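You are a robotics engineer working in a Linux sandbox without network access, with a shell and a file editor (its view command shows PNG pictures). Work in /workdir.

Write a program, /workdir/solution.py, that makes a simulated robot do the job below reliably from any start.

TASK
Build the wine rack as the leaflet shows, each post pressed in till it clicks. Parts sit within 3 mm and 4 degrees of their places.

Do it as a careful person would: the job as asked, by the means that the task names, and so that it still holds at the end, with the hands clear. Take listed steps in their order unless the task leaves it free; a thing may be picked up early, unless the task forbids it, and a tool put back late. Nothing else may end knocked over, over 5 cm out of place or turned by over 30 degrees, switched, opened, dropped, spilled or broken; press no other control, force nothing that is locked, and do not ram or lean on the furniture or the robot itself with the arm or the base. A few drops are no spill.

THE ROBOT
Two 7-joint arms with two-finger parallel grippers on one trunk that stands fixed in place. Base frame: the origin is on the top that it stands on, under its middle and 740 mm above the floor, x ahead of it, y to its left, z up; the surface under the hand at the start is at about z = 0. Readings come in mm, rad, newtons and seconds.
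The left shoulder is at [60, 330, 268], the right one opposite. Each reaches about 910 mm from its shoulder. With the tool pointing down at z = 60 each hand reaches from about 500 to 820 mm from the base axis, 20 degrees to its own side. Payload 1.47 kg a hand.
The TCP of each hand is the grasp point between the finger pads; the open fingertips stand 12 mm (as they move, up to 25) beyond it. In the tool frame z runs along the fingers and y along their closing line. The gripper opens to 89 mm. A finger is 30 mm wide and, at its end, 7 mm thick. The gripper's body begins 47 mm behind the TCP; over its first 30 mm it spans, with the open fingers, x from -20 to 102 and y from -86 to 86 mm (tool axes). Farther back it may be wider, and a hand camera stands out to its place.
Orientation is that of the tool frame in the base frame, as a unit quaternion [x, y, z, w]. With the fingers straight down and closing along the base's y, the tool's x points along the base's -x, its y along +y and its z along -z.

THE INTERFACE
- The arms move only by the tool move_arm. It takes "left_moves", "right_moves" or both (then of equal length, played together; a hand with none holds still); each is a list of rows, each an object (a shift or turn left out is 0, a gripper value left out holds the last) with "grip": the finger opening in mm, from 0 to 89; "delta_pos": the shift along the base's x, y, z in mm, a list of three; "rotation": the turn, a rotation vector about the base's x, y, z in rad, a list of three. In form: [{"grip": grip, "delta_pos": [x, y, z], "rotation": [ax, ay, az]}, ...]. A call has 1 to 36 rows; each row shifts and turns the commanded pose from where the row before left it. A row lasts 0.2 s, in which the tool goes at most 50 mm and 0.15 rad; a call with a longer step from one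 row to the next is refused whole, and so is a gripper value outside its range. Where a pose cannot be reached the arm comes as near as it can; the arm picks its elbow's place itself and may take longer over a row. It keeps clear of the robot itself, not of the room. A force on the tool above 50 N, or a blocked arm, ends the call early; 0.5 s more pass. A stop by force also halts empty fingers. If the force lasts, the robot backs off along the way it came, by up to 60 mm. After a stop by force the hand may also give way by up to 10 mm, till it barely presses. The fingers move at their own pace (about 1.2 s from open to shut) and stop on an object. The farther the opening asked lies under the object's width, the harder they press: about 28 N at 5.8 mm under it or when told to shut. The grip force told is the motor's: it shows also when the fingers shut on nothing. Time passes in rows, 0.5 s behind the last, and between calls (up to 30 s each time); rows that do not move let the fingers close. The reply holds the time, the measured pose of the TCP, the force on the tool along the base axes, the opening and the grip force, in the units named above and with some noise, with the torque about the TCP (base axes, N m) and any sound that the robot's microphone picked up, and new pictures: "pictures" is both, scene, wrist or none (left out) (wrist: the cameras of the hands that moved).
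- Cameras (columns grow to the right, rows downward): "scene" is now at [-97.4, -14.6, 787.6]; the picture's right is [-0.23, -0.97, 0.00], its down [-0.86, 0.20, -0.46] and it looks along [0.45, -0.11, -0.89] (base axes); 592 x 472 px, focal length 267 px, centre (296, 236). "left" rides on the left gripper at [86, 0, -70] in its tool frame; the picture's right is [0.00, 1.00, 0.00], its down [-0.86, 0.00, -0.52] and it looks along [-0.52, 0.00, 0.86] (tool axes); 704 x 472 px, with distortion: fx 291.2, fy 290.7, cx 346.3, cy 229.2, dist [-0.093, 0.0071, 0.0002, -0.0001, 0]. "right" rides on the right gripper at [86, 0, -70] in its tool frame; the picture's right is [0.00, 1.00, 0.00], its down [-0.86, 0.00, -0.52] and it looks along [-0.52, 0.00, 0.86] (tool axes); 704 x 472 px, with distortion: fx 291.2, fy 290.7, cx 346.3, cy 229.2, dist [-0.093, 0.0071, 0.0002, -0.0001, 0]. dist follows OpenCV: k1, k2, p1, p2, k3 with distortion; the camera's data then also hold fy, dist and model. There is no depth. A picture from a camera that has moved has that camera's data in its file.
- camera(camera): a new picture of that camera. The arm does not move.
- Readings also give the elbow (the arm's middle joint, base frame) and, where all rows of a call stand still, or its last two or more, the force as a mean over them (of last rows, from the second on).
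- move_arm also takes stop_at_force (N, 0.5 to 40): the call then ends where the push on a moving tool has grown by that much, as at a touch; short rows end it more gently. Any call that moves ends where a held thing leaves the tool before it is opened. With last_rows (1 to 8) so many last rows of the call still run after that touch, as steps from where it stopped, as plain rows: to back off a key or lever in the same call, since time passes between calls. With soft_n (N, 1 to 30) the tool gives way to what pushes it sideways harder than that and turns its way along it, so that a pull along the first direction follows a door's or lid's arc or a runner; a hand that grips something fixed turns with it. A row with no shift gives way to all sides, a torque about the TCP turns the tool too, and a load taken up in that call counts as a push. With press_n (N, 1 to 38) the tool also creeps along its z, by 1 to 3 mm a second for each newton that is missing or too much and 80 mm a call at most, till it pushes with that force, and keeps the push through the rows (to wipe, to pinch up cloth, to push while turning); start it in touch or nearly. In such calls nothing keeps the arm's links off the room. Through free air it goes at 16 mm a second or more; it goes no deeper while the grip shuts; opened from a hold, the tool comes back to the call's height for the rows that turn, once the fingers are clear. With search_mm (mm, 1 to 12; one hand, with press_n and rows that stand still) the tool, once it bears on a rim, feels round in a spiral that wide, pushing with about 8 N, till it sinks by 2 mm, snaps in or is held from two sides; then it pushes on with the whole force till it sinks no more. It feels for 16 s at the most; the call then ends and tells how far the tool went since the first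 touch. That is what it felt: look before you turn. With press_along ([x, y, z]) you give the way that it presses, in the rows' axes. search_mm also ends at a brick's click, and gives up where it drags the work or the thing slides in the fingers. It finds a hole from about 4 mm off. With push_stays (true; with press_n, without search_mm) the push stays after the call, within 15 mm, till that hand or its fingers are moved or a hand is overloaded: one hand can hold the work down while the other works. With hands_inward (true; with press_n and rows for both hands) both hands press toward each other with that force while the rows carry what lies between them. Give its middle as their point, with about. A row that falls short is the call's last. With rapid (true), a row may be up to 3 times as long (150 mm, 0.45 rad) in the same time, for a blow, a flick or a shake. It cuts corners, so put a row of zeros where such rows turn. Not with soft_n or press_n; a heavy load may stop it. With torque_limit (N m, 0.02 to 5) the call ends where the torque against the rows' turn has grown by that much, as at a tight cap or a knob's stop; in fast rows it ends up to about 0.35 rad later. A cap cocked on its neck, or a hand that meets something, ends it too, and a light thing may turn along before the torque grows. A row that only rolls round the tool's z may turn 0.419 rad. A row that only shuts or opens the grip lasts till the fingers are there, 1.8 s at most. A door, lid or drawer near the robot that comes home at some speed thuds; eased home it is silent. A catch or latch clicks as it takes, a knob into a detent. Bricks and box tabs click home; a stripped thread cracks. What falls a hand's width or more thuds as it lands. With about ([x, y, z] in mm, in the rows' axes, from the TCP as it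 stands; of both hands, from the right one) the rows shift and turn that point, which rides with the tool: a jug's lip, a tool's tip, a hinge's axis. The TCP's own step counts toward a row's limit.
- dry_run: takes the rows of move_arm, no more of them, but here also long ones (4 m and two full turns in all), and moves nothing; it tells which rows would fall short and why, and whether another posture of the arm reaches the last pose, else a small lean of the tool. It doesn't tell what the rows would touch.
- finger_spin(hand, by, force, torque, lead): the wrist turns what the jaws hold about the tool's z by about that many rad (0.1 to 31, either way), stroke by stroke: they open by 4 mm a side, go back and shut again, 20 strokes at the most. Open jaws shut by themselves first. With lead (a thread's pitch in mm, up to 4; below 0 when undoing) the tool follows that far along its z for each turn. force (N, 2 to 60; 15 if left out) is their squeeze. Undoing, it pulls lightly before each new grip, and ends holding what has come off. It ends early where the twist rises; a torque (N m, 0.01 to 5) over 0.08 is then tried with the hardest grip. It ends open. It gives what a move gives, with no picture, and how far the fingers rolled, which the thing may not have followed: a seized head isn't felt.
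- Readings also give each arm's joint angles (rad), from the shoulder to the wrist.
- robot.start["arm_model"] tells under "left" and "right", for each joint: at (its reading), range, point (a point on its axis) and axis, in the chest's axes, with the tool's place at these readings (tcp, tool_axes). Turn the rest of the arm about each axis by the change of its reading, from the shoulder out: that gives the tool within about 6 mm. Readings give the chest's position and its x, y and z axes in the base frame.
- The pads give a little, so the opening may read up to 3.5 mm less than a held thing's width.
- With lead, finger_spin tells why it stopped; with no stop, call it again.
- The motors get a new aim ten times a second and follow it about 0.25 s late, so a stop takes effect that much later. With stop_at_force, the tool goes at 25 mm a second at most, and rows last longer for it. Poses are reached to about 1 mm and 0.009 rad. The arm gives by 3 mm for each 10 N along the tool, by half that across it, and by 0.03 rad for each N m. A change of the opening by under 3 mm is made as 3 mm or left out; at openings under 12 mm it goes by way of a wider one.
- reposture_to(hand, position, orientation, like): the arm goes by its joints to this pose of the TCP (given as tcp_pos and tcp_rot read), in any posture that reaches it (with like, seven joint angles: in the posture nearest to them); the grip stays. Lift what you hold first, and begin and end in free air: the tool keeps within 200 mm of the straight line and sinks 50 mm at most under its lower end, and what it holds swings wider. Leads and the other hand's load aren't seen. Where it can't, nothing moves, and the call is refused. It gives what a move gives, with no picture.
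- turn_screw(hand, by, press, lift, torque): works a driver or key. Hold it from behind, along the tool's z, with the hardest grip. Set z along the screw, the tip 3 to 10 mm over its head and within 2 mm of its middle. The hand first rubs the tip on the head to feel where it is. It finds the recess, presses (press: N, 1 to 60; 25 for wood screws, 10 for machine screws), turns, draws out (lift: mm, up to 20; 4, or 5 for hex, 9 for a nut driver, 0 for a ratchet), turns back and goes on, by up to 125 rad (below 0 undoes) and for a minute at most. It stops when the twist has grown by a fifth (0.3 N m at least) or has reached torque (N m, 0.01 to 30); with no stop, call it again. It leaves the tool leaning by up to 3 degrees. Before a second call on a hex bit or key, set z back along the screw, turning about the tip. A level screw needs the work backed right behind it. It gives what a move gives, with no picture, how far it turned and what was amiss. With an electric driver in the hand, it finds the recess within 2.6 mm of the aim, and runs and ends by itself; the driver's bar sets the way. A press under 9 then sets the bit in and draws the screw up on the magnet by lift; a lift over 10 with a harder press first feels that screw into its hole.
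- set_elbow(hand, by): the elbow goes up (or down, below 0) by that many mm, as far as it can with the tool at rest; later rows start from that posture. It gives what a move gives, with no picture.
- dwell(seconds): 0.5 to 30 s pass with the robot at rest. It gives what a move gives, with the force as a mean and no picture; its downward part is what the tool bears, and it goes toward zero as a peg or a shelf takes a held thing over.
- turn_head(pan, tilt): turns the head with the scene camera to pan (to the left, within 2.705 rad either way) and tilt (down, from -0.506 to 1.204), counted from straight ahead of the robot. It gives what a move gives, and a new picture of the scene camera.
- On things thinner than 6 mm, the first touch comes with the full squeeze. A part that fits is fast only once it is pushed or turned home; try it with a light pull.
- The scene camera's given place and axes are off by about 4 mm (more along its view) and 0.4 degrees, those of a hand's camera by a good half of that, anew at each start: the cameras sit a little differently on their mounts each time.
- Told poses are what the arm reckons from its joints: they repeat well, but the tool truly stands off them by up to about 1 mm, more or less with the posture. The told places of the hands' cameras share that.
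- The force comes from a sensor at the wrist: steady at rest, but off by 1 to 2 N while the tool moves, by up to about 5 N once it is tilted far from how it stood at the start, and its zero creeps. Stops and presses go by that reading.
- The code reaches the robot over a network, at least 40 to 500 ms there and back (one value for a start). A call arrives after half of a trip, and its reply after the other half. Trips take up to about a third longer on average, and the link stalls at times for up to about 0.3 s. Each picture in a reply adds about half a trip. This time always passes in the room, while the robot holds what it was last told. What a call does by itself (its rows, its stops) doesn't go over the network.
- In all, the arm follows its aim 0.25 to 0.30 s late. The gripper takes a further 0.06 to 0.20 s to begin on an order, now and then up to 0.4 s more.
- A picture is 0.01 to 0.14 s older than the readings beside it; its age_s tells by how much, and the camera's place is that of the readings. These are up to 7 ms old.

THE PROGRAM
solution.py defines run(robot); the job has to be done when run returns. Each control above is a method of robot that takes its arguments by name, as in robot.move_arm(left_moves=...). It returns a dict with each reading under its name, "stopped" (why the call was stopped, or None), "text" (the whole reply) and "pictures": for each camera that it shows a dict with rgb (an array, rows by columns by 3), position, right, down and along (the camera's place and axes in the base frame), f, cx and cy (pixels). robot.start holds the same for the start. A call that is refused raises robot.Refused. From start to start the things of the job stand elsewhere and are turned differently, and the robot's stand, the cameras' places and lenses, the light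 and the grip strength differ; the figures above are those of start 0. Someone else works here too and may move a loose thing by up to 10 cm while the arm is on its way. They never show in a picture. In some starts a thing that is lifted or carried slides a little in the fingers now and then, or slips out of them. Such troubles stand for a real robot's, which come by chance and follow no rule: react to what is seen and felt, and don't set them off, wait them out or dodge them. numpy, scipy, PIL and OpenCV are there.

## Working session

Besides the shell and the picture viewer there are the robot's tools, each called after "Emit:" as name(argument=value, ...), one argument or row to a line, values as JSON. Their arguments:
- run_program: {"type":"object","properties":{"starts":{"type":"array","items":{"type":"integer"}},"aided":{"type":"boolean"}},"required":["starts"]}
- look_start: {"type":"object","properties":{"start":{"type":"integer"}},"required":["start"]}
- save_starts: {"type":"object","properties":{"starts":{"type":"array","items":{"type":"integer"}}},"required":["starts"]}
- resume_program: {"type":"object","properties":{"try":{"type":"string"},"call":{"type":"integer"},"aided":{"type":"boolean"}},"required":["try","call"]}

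Start 0 reads:
clock: 0.0
left_tcp_pos: [386.7, -62.1, 332.9]
left_tcp_rot: [0.0, 1.0, 0.0, 0.0]
left_force: [0.0, 0.0, 0.0]
left_moment: [0.0, 0.0, 0.0]
left_gripper_width: 88.7
left_gripper_force: 0.1
left_joint angles: [0.787, 0.11, 0.096, 1.611, -0.01, 1.422, -2.258]
left_elbow: [115.9, 267.1, 553.9]
right_tcp_pos: [351.3, -480.5, 333.7]
right_tcp_rot: [0.0, 1.0, 0.0, 0.0]
right_force: [0.0, 0.0, 0.0]
right_moment: [0.0, 0.0, 0.0]
right_gripper_width: 88.7
right_gripper_force: 0.0
right_joint angles: [-1.011, -0.567, 0.394, 2.21, 0.209, 1.466, 2.445]
right_elbow: [14.9, -220.1, 541.0]
chest position: [-0.0, -0.1, 267.8]
chest axes: [[1.0, 0.0, 0.0], [0.0, 1.0, 0.0], [0.0, 0.0, 1.0]]
head pan, tilt: [-0.23, 1.091]
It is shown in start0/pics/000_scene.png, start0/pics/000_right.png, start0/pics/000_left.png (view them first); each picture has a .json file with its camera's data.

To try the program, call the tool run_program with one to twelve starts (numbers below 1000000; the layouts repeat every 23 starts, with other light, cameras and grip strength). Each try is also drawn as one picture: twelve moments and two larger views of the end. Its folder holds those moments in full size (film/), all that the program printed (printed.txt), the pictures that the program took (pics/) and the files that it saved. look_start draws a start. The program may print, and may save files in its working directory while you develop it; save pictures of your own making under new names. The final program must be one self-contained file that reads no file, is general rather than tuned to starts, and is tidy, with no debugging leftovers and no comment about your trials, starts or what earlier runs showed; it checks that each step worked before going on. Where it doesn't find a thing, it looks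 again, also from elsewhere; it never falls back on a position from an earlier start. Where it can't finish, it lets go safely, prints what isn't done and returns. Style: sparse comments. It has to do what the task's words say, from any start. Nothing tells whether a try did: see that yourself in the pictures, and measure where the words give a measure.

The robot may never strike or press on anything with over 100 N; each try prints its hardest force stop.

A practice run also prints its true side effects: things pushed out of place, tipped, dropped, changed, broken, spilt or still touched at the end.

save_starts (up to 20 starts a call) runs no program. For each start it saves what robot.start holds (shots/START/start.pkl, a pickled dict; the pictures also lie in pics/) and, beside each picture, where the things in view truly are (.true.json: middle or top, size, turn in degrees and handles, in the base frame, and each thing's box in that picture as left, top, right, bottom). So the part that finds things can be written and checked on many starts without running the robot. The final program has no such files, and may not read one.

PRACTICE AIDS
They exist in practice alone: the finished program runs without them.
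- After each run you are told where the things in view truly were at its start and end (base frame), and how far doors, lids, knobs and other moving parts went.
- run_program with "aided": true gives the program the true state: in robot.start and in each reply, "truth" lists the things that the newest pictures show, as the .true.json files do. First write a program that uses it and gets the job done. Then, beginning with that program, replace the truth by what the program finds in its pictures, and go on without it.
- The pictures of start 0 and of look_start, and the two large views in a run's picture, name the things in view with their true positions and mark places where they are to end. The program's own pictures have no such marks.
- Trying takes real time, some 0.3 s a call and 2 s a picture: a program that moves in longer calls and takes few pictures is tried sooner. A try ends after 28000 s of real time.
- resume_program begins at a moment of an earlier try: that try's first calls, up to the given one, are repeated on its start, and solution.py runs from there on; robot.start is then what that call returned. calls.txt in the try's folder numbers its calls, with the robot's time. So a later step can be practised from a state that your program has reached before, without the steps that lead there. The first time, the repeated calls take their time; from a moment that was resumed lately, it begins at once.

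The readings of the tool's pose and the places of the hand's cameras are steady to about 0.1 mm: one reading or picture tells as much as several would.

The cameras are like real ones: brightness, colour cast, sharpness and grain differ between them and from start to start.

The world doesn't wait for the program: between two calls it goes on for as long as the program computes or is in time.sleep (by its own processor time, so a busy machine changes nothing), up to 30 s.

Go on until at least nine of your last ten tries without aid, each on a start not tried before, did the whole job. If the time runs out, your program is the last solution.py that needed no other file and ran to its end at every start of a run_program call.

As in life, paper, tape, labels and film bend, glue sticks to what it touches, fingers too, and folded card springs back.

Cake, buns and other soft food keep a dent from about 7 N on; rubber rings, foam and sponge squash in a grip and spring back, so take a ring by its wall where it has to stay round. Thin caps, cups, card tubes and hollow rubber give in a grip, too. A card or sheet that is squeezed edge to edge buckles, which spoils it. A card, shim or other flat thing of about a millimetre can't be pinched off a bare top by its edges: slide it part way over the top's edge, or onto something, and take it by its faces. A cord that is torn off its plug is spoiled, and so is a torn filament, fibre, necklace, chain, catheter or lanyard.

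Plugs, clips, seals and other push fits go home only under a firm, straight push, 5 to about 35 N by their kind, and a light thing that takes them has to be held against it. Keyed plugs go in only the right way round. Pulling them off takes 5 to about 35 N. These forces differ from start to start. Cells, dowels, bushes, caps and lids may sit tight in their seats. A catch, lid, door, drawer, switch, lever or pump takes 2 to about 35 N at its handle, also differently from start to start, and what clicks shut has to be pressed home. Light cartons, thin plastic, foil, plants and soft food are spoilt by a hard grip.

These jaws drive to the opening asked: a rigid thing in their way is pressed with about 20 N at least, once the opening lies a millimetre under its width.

```bash
cd /workdir; ls -laR . | head -50; cat start0/pics/*.json; nproc; free -g; python3 -c "import cv2, scipy, numpy; print(cv2.__version__, scipy.__version__, numpy.__version__)"
```

```text
.:
total 16
drwxr-xr-x  4 agent agent 4096 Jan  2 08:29 .
drwxr-xr-x 22 root  root  4096 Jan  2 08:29 ..
drwxr-xr-x  2 agent agent 4096 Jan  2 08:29 pics
drwxr-xr-x  3 agent agent 4096 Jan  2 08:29 start0

./pics:
total 8
drwxr-xr-x 2 agent agent 4096 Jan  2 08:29 .
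drwxr-xr-x 4 agent agent 4096 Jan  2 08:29 ..

./start0:
total 12
drwxr-xr-x 3 agent agent 4096 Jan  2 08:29 .
drwxr-xr-x 4 agent agent 4096 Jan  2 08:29 ..
drwxr-xr-x 2 agent agent 4096 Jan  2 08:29 pics

./start0/pics:
total 1268
drwxr-xr-x 2 agent agent   4096 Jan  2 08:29 .
drwxr-xr-x 3 agent agent   4096 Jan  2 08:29 ..
-rw-r--r-- 1 agent agent    268 Jan  1  1970 000_left.json
-rw-r--r-- 1 agent agent 429359 Jan  1  1970 000_left.png
-rw-r--r-- 1 agent agent    268 Jan  1  1970 000_right.json
-rw-r--r-- 1 agent agent 459919 Jan  1  1970 000_right.png
-rw-r--r-- 1 agent agent    195 Jan  1  1970 000_scene.json
-rw-r--r-- 1 agent agent 382696 Jan  1  1970 000_scene.png
{"position": [300.5, -61.2, 402.3], "right": [0.001, 1.0, -0.0015], "down": [0.8558, -0.0, 0.5172], "along": [0.5172, -0.0018, -0.8558], "f": 291.2, "cx": 346.3, "cy": 229.2, "fy": 290.7, "dist": [-0.093, 0.0071, 0.0002, -0.0001, 0], "model": "radial", "age_s": 0.085}{"position": [265.8, -479.6, 403.1], "right": [0.0, 1.0, -0.001], "down": [0.8557, 0.0005, 0.5175], "along": [0.5175, -0.0009, -0.8557], "f": 291.2, "cx": 346.3, "cy": 229.2, "fy": 290.7, "dist": [-0.093, 0.0071, 0.0002, -0.0001, 0], "model": "radial", "age_s": 0.079}{"position": [-97.4, -14.6, 787.6], "right": [-0.2278, -0.9737, 0.0], "down": [-0.8635, 0.202, -0.4621], "along": [0.4499, -0.1053, -0.8868], "f": 266.7, "cx": 296.0, "cy": 236.0, "age_s": 0.076}2
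               total        used        free      shared  buff/cache   available
Mem:               3           0           3           0           0           3
Swap:              0           0           0
4.12.0 1.16.1 2.3.5
```

View /workdir/start0/pics/000_scene.png

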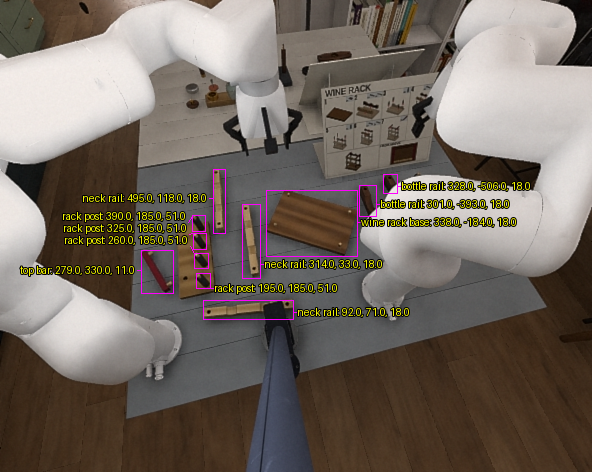

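View /workdir/start0/pics/000_right.png

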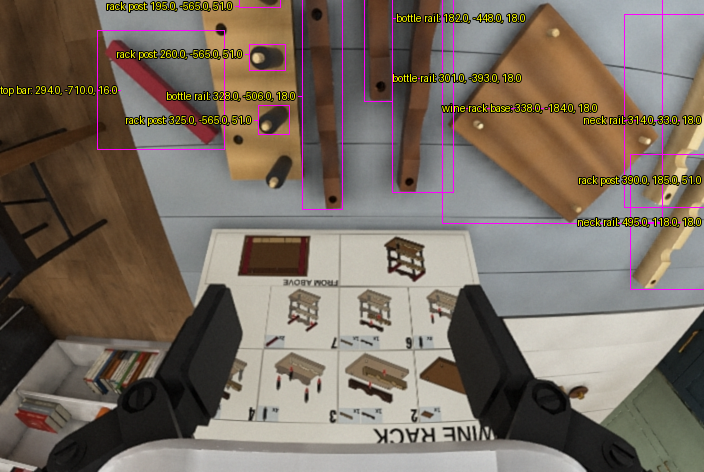

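View /workdir/start0/pics/000_left.png

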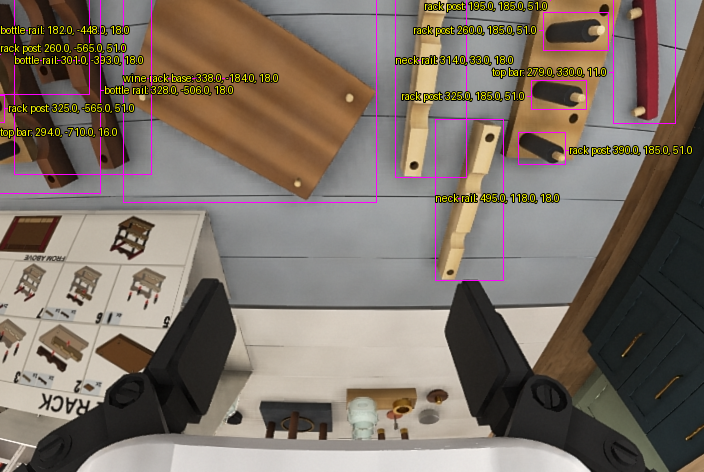

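Emit:
save_starts(
  starts=[0,1,2,3,4,5,6,7,8,9,10,11],
)

```text
shots/0: start.pkl, pics/000_scene.true.json, pics/000_right.true.json, pics/000_left.true.json
shots/1: start.pkl, pics/000_scene.true.json, pics/000_right.true.json, pics/000_left.true.json
shots/2: start.pkl, pics/000_scene.true.json, pics/000_right.true.json, pics/000_left.true.json
shots/3: start.pkl, pics/000_scene.true.json, pics/000_right.true.json, pics/000_left.true.json
shots/4: start.pkl, pics/000_scene.true.json, pics/000_right.true.json, pics/000_left.true.json
shots/5: start.pkl, pics/000_scene.true.json, pics/000_right.true.json, pics/000_left.true.json
shots/6: start.pkl, pics/000_scene.true.json, pics/000_right.true.json, pics/000_left.true.json
shots/7: start.pkl, pics/000_scene.true.json, pics/000_right.true.json, pics/000_left.true.json
shots/8: start.pkl, pics/000_scene.true.json, pics/000_right.true.json, pics/000_left.true.json
shots/9: start.pkl, pics/000_scene.true.json, pics/000_right.true.json, pics/000_left.true.json
shots/10: start.pkl, pics/000_scene.true.json, pics/000_right.true.json, pics/000_left.true.json
shots/11: start.pkl, pics/000_scene.true.json, pics/000_right.true.json, pics/000_left.true.json
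```

Emit:
save_starts(
  starts=[12,13,14,15,16,17,18,19,20,21,22],
)

```text
shots/12: start.pkl, pics/000_scene.true.json, pics/000_right.true.json, pics/000_left.true.json
shots/13: start.pkl, pics/000_scene.true.json, pics/000_right.true.json, pics/000_left.true.json
shots/14: start.pkl, pics/000_scene.true.json, pics/000_right.true.json, pics/000_left.true.json
shots/15: start.pkl, pics/000_scene.true.json, pics/000_right.true.json, pics/000_left.true.json
shots/16: start.pkl, pics/000_scene.true.json, pics/000_right.true.json, pics/000_left.true.json
shots/17: start.pkl, pics/000_scene.true.json, pics/000_right.true.json, pics/000_left.true.json
shots/18: start.pkl, pics/000_scene.true.json, pics/000_right.true.json, pics/000_left.true.json
shots/19: start.pkl, pics/000_scene.true.json, pics/000_right.true.json, pics/000_left.true.json
shots/20: start.pkl, pics/000_scene.true.json, pics/000_right.true.json, pics/000_left.true.json
shots/21: start.pkl, pics/000_scene.true.json, pics/000_right.true.json, pics/000_left.true.json
shots/22: start.pkl, pics/000_scene.true.json, pics/000_right.true.json, pics/000_left.true.json
```

```bash
cd /workdir; ls -R shots/0; cat shots/0/pics/*.true.json; python3 -c "
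import pickle
d=pickle.load(open('shots/0/start.pkl','rb'))
for k,v in d.items():
    if k=='pictures':
        for c,p in v.items(): print(c,{a:(b if a!='rgb' else b.shape) for a,b in p.items()})
    else: print(k,':',v)
"
```

```text
shots/0:
pics
start.pkl

shots/0/pics:
000_left.json
000_left.png
000_left.true.json
000_right.json
000_right.png
000_right.true.json
000_scene.json
000_scene.png
000_scene.true.json
{"time_s": 0.0, "things": [{"name": "wine rack base", "centre": [338.0, -184.0, 18.0], "size": [270.0, 176.0, 36.0], "yaw": 58.0, "tilt": 0, "foot_top_z": [0.0, 36.0], "box": [123, -50, 376, 202]}, {"name": "neck rail", "centre": [314.0, 33.0, 18.0], "size": [250.0, 22.0, 36.0], "yaw": -2.0, "tilt": 0, "foot_top_z": [0.0, 36.0], "box": [395, -59, 466, 177]}, {"name": "bottle rail", "centre": [301.0, -393.0, 18.0], "size": [250.0, 22.0, 36.0], "yaw": -1.0, "tilt": 0, "foot_top_z": [0.0, 36.0], "box": [14, -50, 151, 174]}, {"name": "neck rail", "centre": [92.0, 71.0, 18.0], "size": [250.0, 22.0, 36.0], "yaw": -97.0, "tilt": 0, "foot_top_z": [0.0, 36.0]}, {"name": "bottle rail", "centre": [182.0, -448.0, 18.0], "size": [250.0, 22.0, 36.0], "yaw": 4.0, "tilt": 0, "foot_top_z": [0.0, 36.0], "box": [-15, -38, 89, 94]}, {"name": "neck rail", "centre": [495.0, 118.0, 18.0], "size": [250.0, 22.0, 36.0], "yaw": -3.0, "tilt": 0, "foot_top_z": [0.0, 36.0], "box": [435, 119, 503, 280]}, {"name": "bottle rail", "centre": [328.0, -506.0, 18.0], "size": [250.0, 22.0, 36.0], "yaw": 3.0, "tilt": 0, "foot_top_z": [0.0, 36.0], "box": [-42, -25, 100, 193]}, {"name": "top bar", "centre": [279.0, 330.0, 11.0], "size": [22.0, 160.0, 32.0], "yaw": -41.0, "tilt": 90, "foot_top_z": [0.0, 22.0], "box": [613, -14, 675, 123]}, {"name": "top bar", "centre": [294.0, -710.0, 16.0], "size": [22.0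, 160.0, 32.0], "yaw": 132.0, "tilt": 0, "foot_top_z": [0.0, 32.0], "box": [-38, 120, -33, 133]}, {"name": "rack post", "centre": [195.0, 185.0, 51.0], "size": [22.0, 22.0, 94.0], "yaw": -90.0, "tilt": 0, "foot_top_z": [4.0, 98.0], "box": [554, -47, 622, -7]}, {"name": "rack post", "centre": [260.0, 185.0, 51.0], "size": [22.0, 22.0, 94.0], "yaw": -90.0, "tilt": 0, "foot_top_z": [4.0, 98.0], "box": [543, 12, 608, 50]}, {"name": "rack post", "centre": [195.0, -565.0, 51.0], "size": [22.0, 22.0, 94.0], "yaw": -90.0, "tilt": 0, "foot_top_z": [4.0, 98.0]}, {"name": "rack post", "centre": [260.0, -565.0, 51.0], "size": [22.0, 22.0, 94.0], "yaw": -90.0, "tilt": 0, "foot_top_z": [4.0, 98.0], "box": [-30, 46, -13, 68]}, {"name": "rack post", "centre": [325.0, 185.0, 51.0], "size": [22.0, 22.0, 94.0], "yaw": -90.0, "tilt": 0, "foot_top_z": [4.0, 98.0], "box": [531, 80, 586, 109]}, {"name": "rack post", "centre": [390.0, 185.0, 51.0], "size": [22.0, 22.0, 94.0], "yaw": -90.0, "tilt": 0, "foot_top_z": [4.0, 98.0], "box": [518, 132, 565, 164]}, {"name": "rack post", "centre": [325.0, -565.0, 51.0], "size": [22.0, 22.0, 94.0], "yaw": -90.0, "tilt": 0, "foot_top_z": [4.0, 98.0], "box": [-37, 95, 4, 122]}]}{"time_s": 0.0, "things": [{"name": "wine rack base", "centre": [338.0, -184.0, 18.0], "size": [270.0, 176.0, 36.0], "yaw": 58.0, "tilt": 0, "foot_top_z": [0.0, 36.0], "box": [442, -7, 662, 223]}, {"name": "neck rail", "centre": [314.0, 33.0, 18.0], "size": [250.0, 22.0, 36.0], "yaw": -2.0, "tilt": 0, "foot_top_z": [0.0, 36.0], "box": [624, 14, 734, 207]}, {"name": "bottle rail", "centre": [301.0, -393.0, 18.0], "size": [250.0, 22.0, 36.0], "yaw": -1.0, "tilt": 0, "foot_top_z": [0.0, 36.0], "box": [392, -31, 453, 192]}, {"name": "neck rail", "centre": [92.0, 71.0, 18.0], "size": [250.0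, 22.0, 36.0], "yaw": -97.0, "tilt": 0, "foot_top_z": [0.0, 36.0]}, {"name": "bottle rail", "centre": [182.0, -448.0, 18.0], "size": [250.0, 22.0, 36.0], "yaw": 4.0, "tilt": 0, "foot_top_z": [0.0, 36.0], "box": [364, -64, 392, 101]}, {"name": "neck rail", "centre": [495.0, 118.0, 18.0], "size": [250.0, 22.0, 36.0], "yaw": -3.0, "tilt": 0, "foot_top_z": [0.0, 36.0], "box": [630, 154, 730, 289]}, {"name": "bottle rail", "centre": [328.0, -506.0, 18.0], "size": [250.0, 22.0, 36.0], "yaw": 3.0, "tilt": 0, "foot_top_z": [0.0, 36.0], "box": [302, -3, 342, 209]}, {"name": "top bar", "centre": [279.0, 330.0, 11.0], "size": [22.0, 160.0, 32.0], "yaw": -41.0, "tilt": 90, "foot_top_z": [0.0, 22.0]}, {"name": "top bar", "centre": [294.0, -710.0, 16.0], "size": [22.0, 160.0, 32.0], "yaw": 132.0, "tilt": 0, "foot_top_z": [0.0, 32.0], "box": [97, 30, 224, 149]}, {"name": "rack post", "centre": [195.0, 185.0, 51.0], "size": [22.0, 22.0, 94.0], "yaw": -90.0, "tilt": 0, "foot_top_z": [4.0, 98.0]}, {"name": "rack post", "centre": [260.0, 185.0, 51.0], "size": [22.0, 22.0, 94.0], "yaw": -90.0, "tilt": 0, "foot_top_z": [4.0, 98.0]}, {"name": "rack post", "centre": [195.0, -565.0, 51.0], "size": [22.0, 22.0, 94.0], "yaw": -90.0, "tilt": 0, "foot_top_z": [4.0, 98.0], "box": [239, -34, 280, 7]}, {"name": "rack post", "centre": [260.0, -565.0, 51.0], "size": [22.0, 22.0, 94.0], "yaw": -90.0, "tilt": 0, "foot_top_z": [4.0, 98.0], "box": [249, 44, 285, 70]}, {"name": "rack post", "centre": [325.0, 185.0, 51.0], "size": [22.0, 22.0, 94.0], "yaw": -90.0, "tilt": 0, "foot_top_z": [4.0, 98.0]}, {"name": "rack post", "centre": [390.0, 185.0, 51.0], "size": [22.0, 22.0, 94.0], "yaw": -90.0, "tilt": 0, "foot_top_z": [4.0, 98.0], "box": [727, 172, 734, 185]}, {"name": "rack post", "centre": [325.0, -565.0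, 51.0], "size": [22.0, 22.0, 94.0], "yaw": -90.0, "tilt": 0, "foot_top_z": [4.0, 98.0], "box": [258, 105, 289, 134]}]}{"time_s": 0.0, "things": [{"name": "wine rack base", "centre": [338.0, -184.0, 18.0], "size": [270.0, 176.0, 36.0], "yaw": 58.0, "tilt": 0, "foot_top_z": [0.0, 36.0], "box": [266, 190, 357, 256]}, {"name": "neck rail", "centre": [314.0, 33.0, 18.0], "size": [250.0, 22.0, 36.0], "yaw": -2.0, "tilt": 0, "foot_top_z": [0.0, 36.0], "box": [242, 204, 260, 278]}, {"name": "bottle rail", "centre": [301.0, -393.0, 18.0], "size": [250.0, 22.0, 36.0], "yaw": -1.0, "tilt": 0, "foot_top_z": [0.0, 36.0], "box": [359, 185, 376, 216]}, {"name": "neck rail", "centre": [92.0, 71.0, 18.0], "size": [250.0, 22.0, 36.0], "yaw": -97.0, "tilt": 0, "foot_top_z": [0.0, 36.0], "box": [203, 300, 293, 319]}, {"name": "bottle rail", "centre": [182.0, -448.0, 18.0], "size": [250.0, 22.0, 36.0], "yaw": 4.0, "tilt": 0, "foot_top_z": [0.0, 36.0]}, {"name": "neck rail", "centre": [495.0, 118.0, 18.0], "size": [250.0, 22.0, 36.0], "yaw": -3.0, "tilt": 0, "foot_top_z": [0.0, 36.0], "box": [213, 169, 225, 233]}, {"name": "bottle rail", "centre": [328.0, -506.0, 18.0], "size": [250.0, 22.0, 36.0], "yaw": 3.0, "tilt": 0, "foot_top_z": [0.0, 36.0], "box": [383, 174, 397, 193]}, {"name": "top bar", "centre": [279.0, 330.0, 11.0], "size": [22.0, 160.0, 32.0], "yaw": -41.0, "tilt": 90, "foot_top_z": [0.0, 22.0], "box": [141, 250, 173, 293]}, {"name": "top bar", "centre": [294.0, -710.0, 16.0], "size": [22.0, 160.0, 32.0], "yaw": 132.0, "tilt": 0, "foot_top_z": [0.0, 32.0]}, {"name": "rack post", "centre": [195.0, 185.0, 51.0], "size": [22.0, 22.0, 94.0], "yaw": -90.0, "tilt": 0, "foot_top_z": [4.0, 98.0], "box": [196, 273, 210, 288]}, {"name": "rack post", "centre": [260.0, 185.0, 51.0], "size":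 [22.0, 22.0, 94.0], "yaw": -90.0, "tilt": 0, "foot_top_z": [4.0, 98.0], "box": [194, 253, 208, 268]}, {"name": "rack post", "centre": [195.0, -565.0, 51.0], "size": [22.0, 22.0, 94.0], "yaw": -90.0, "tilt": 0, "foot_top_z": [4.0, 98.0]}, {"name": "rack post", "centre": [260.0, -565.0, 51.0], "size": [22.0, 22.0, 94.0], "yaw": -90.0, "tilt": 0, "foot_top_z": [4.0, 98.0]}, {"name": "rack post", "centre": [325.0, 185.0, 51.0], "size": [22.0, 22.0, 94.0], "yaw": -90.0, "tilt": 0, "foot_top_z": [4.0, 98.0], "box": [193, 233, 206, 249]}, {"name": "rack post", "centre": [390.0, 185.0, 51.0], "size": [22.0, 22.0, 94.0], "yaw": -90.0, "tilt": 0, "foot_top_z": [4.0, 98.0], "box": [192, 215, 205, 231]}, {"name": "rack post", "centre": [325.0, -565.0, 51.0], "size": [22.0, 22.0, 94.0], "yaw": -90.0, "tilt": 0, "foot_top_z": [4.0, 98.0]}]}stopped : None
text : clock: 0.0
left_tcp_pos: [386.7, -62.1, 332.9]
left_tcp_rot: [0.0, 1.0, 0.0, 0.0]
left_force: [0.0, 0.0, 0.0]
left_moment: [0.0, 0.0, 0.0]
left_gripper_width: 88.7
left_gripper_force: 0.1
left_joint angles: [0.787, 0.11, 0.096, 1.611, -0.01, 1.422, -2.258]
left_elbow: [115.9, 267.1, 553.9]
right_tcp_pos: [351.3, -480.5, 333.7]
right_tcp_rot: [0.0, 1.0, 0.0, 0.0]
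right_force: [0.0, 0.0, 0.0]
right_moment: [0.0, 0.0, 0.0]
right_gripper_width: 88.7
right_gripper_force: 0.0
right_joint angles: [-1.011, -0.567, 0.394, 2.21, 0.209, 1.466, 2.445]
right_elbow: [14.9, -220.1, 541.0]
chest position: [-0.0, -0.1, 267.8]
chest axes: [[1.0, 0.0, 0.0], [0.0, 1.0, 0.0], [0.0, 0.0, 1.0]]
head pan, tilt: [-0.23, 1.091]
clock : 0.0
left_tcp_pos : [386.7, -62.1, 332.9]
left_tcp_rot : [0.0, 1.0, 0.0, 0.0]
left_force : [0.0, 0.0, 0.0]
left_moment : [0.0, 0.0, 0.0]
left_gripper_width : 88.7
left_gripper_force : 0.1
left_joint angles : [0.787, 0.11, 0.096, 1.611, -0.01, 1.422, -2.258]
left_elbow : [115.9, 267.1, 553.9]
right_tcp_pos : [351.3, -480.5, 333.7]
right_tcp_rot : [0.0, 1.0, 0.0, 0.0]
right_force : [0.0, 0.0, 0.0]
right_moment : [0.0, 0.0, 0.0]
right_gripper_width : 88.7
right_gripper_force : 0.0
right_joint angles : [-1.011, -0.567, 0.394, 2.21, 0.209, 1.466, 2.445]
right_elbow : [14.9, -220.1, 541.0]
chest position : [-0.0, -0.1, 267.8]
chest axes : [[1.0, 0.0, 0.0], [0.0, 1.0, 0.0], [0.0, 0.0, 1.0]]
head pan, tilt : [-0.23, 1.091]
scene {'position': array([-97.4, -14.6, 787.6]), 'right': array([-0.2278, -0.9737,  0.    ]), 'down': array([-0.8635,  0.202 , -0.4621]), 'along': array([ 0.4499, -0.1053, -0.8868]), 'f': 266.7, 'cx': 296.0, 'cy': 236.0, 'age_s': 0.076, 'rgb': (472, 592, 3)}
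right {'position': array([ 265.8, -479.6,  403.1]), 'right': array([ 0.   ,  1.   , -0.001]), 'down': array([8.557e-01, 5.000e-04, 5.175e-01]), 'along': array([ 0.5175, -0.0009, -0.8557]), 'f': 291.2, 'cx': 346.3, 'cy': 229.2, 'fy': 290.7, 'dist': array([-0.093 ,  0.0071,  0.0002, -0.0001,  0.    ]), 'model': 'radial', 'age_s': 0.079, 'rgb': (472, 704, 3)}
left {'position': array([300.5, -61.2, 402.3]), 'right': array([ 0.001 ,  1.    , -0.0015]), 'down': array([ 0.8558, -0.    ,  0.5172]), 'along': array([ 0.5172, -0.0018, -0.8558]), 'f': 291.2, 'cx': 346.3, 'cy': 229.2, 'fy': 290.7, 'dist': array([-0.093 ,  0.0071,  0.0002, -0.0001,  0.    ]), 'model': 'radial', 'age_s': 0.085, 'rgb': (472, 704, 3)}
arm_model : {'left': {'at': [0.78732, 0.10926, 0.09564, 1.61042, -0.01065, 1.42209, -2.25776], 'range': [[-3.05433, 3.05433], [-2.02458, 2.05949], [-3.05433, 3.05433], [-0.05236, 3.15905], [-3.05433, 3.05433], [-1.65806, 3.10669], [-3.05433, 3.05433]], 'point': [[60.0, 330.0, 0.0], [60.0, 330.0, 0.0], [82.6, 307.4, 291.3], [115.7, 267.0, 285.6], [338.3, -3.3, 311.6], [338.3, -3.3, 311.6], [386.5, -62.1, 214.6]], 'axis': [[0.0, 0.0, -1.0], [0.7085, 0.7057, 0.0], [-0.077, 0.0773, -0.994], [0.7723, 0.6352, -0.0104], [-0.6271, 0.7648, 0.1479], [0.7733, 0.634, 0.0], [-0.0002, 0.0002, 1.0]], 'slides': [False, False, False, False, False, False, False], 'tcp': [386.6, -62.1, 64.8], 'tool_axes': [[-1.0, 0.0003, -0.0002], [0.0003, 1.0, -0.0002], [0.0002, -0.0002, -1.0]]}, 'right': {'at': [-1.01124, -0.56758, 0.39357, 2.21046, 0.20944, 1.4652, 2.44451], 'range': [[-3.05433, 3.05433], [-2.02458, 2.05949], [-3.05433, 3.05433], [-0.05236, 3.15905], [-3.05433, 3.05433], [-1.65806, 3.10669], [-3.05433, 3.05433]], 'point': [[60.0, -330.0, 0.0], [60.0, -330.0, 0.0], [-23.6, -196.5, 247.1], [15.2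, -220.5, 273.2], [292.8, -431.8, 312.6], [292.8, -431.8, 312.6], [351.2, -480.6, 215.6]], 'axis': [[0.0, 0.0, 1.0], [0.8475, 0.5308, 0.0], [-0.2853, 0.4556, 0.8432], [0.6111, 0.7643, -0.2062], [0.7627, -0.6382, -0.105], [0.6418, 0.7669, 0.0006], [0.0007, 0.0002, -1.0]], 'slides': [False, False, False, False, False, False, False], 'tcp': [351.3, -480.6, 65.8], 'tool_axes': [[-1.0, -0.0003, -0.0007], [-0.0003, 1.0, 0.0002], [0.0007, 0.0002, -1.0]]}}
```

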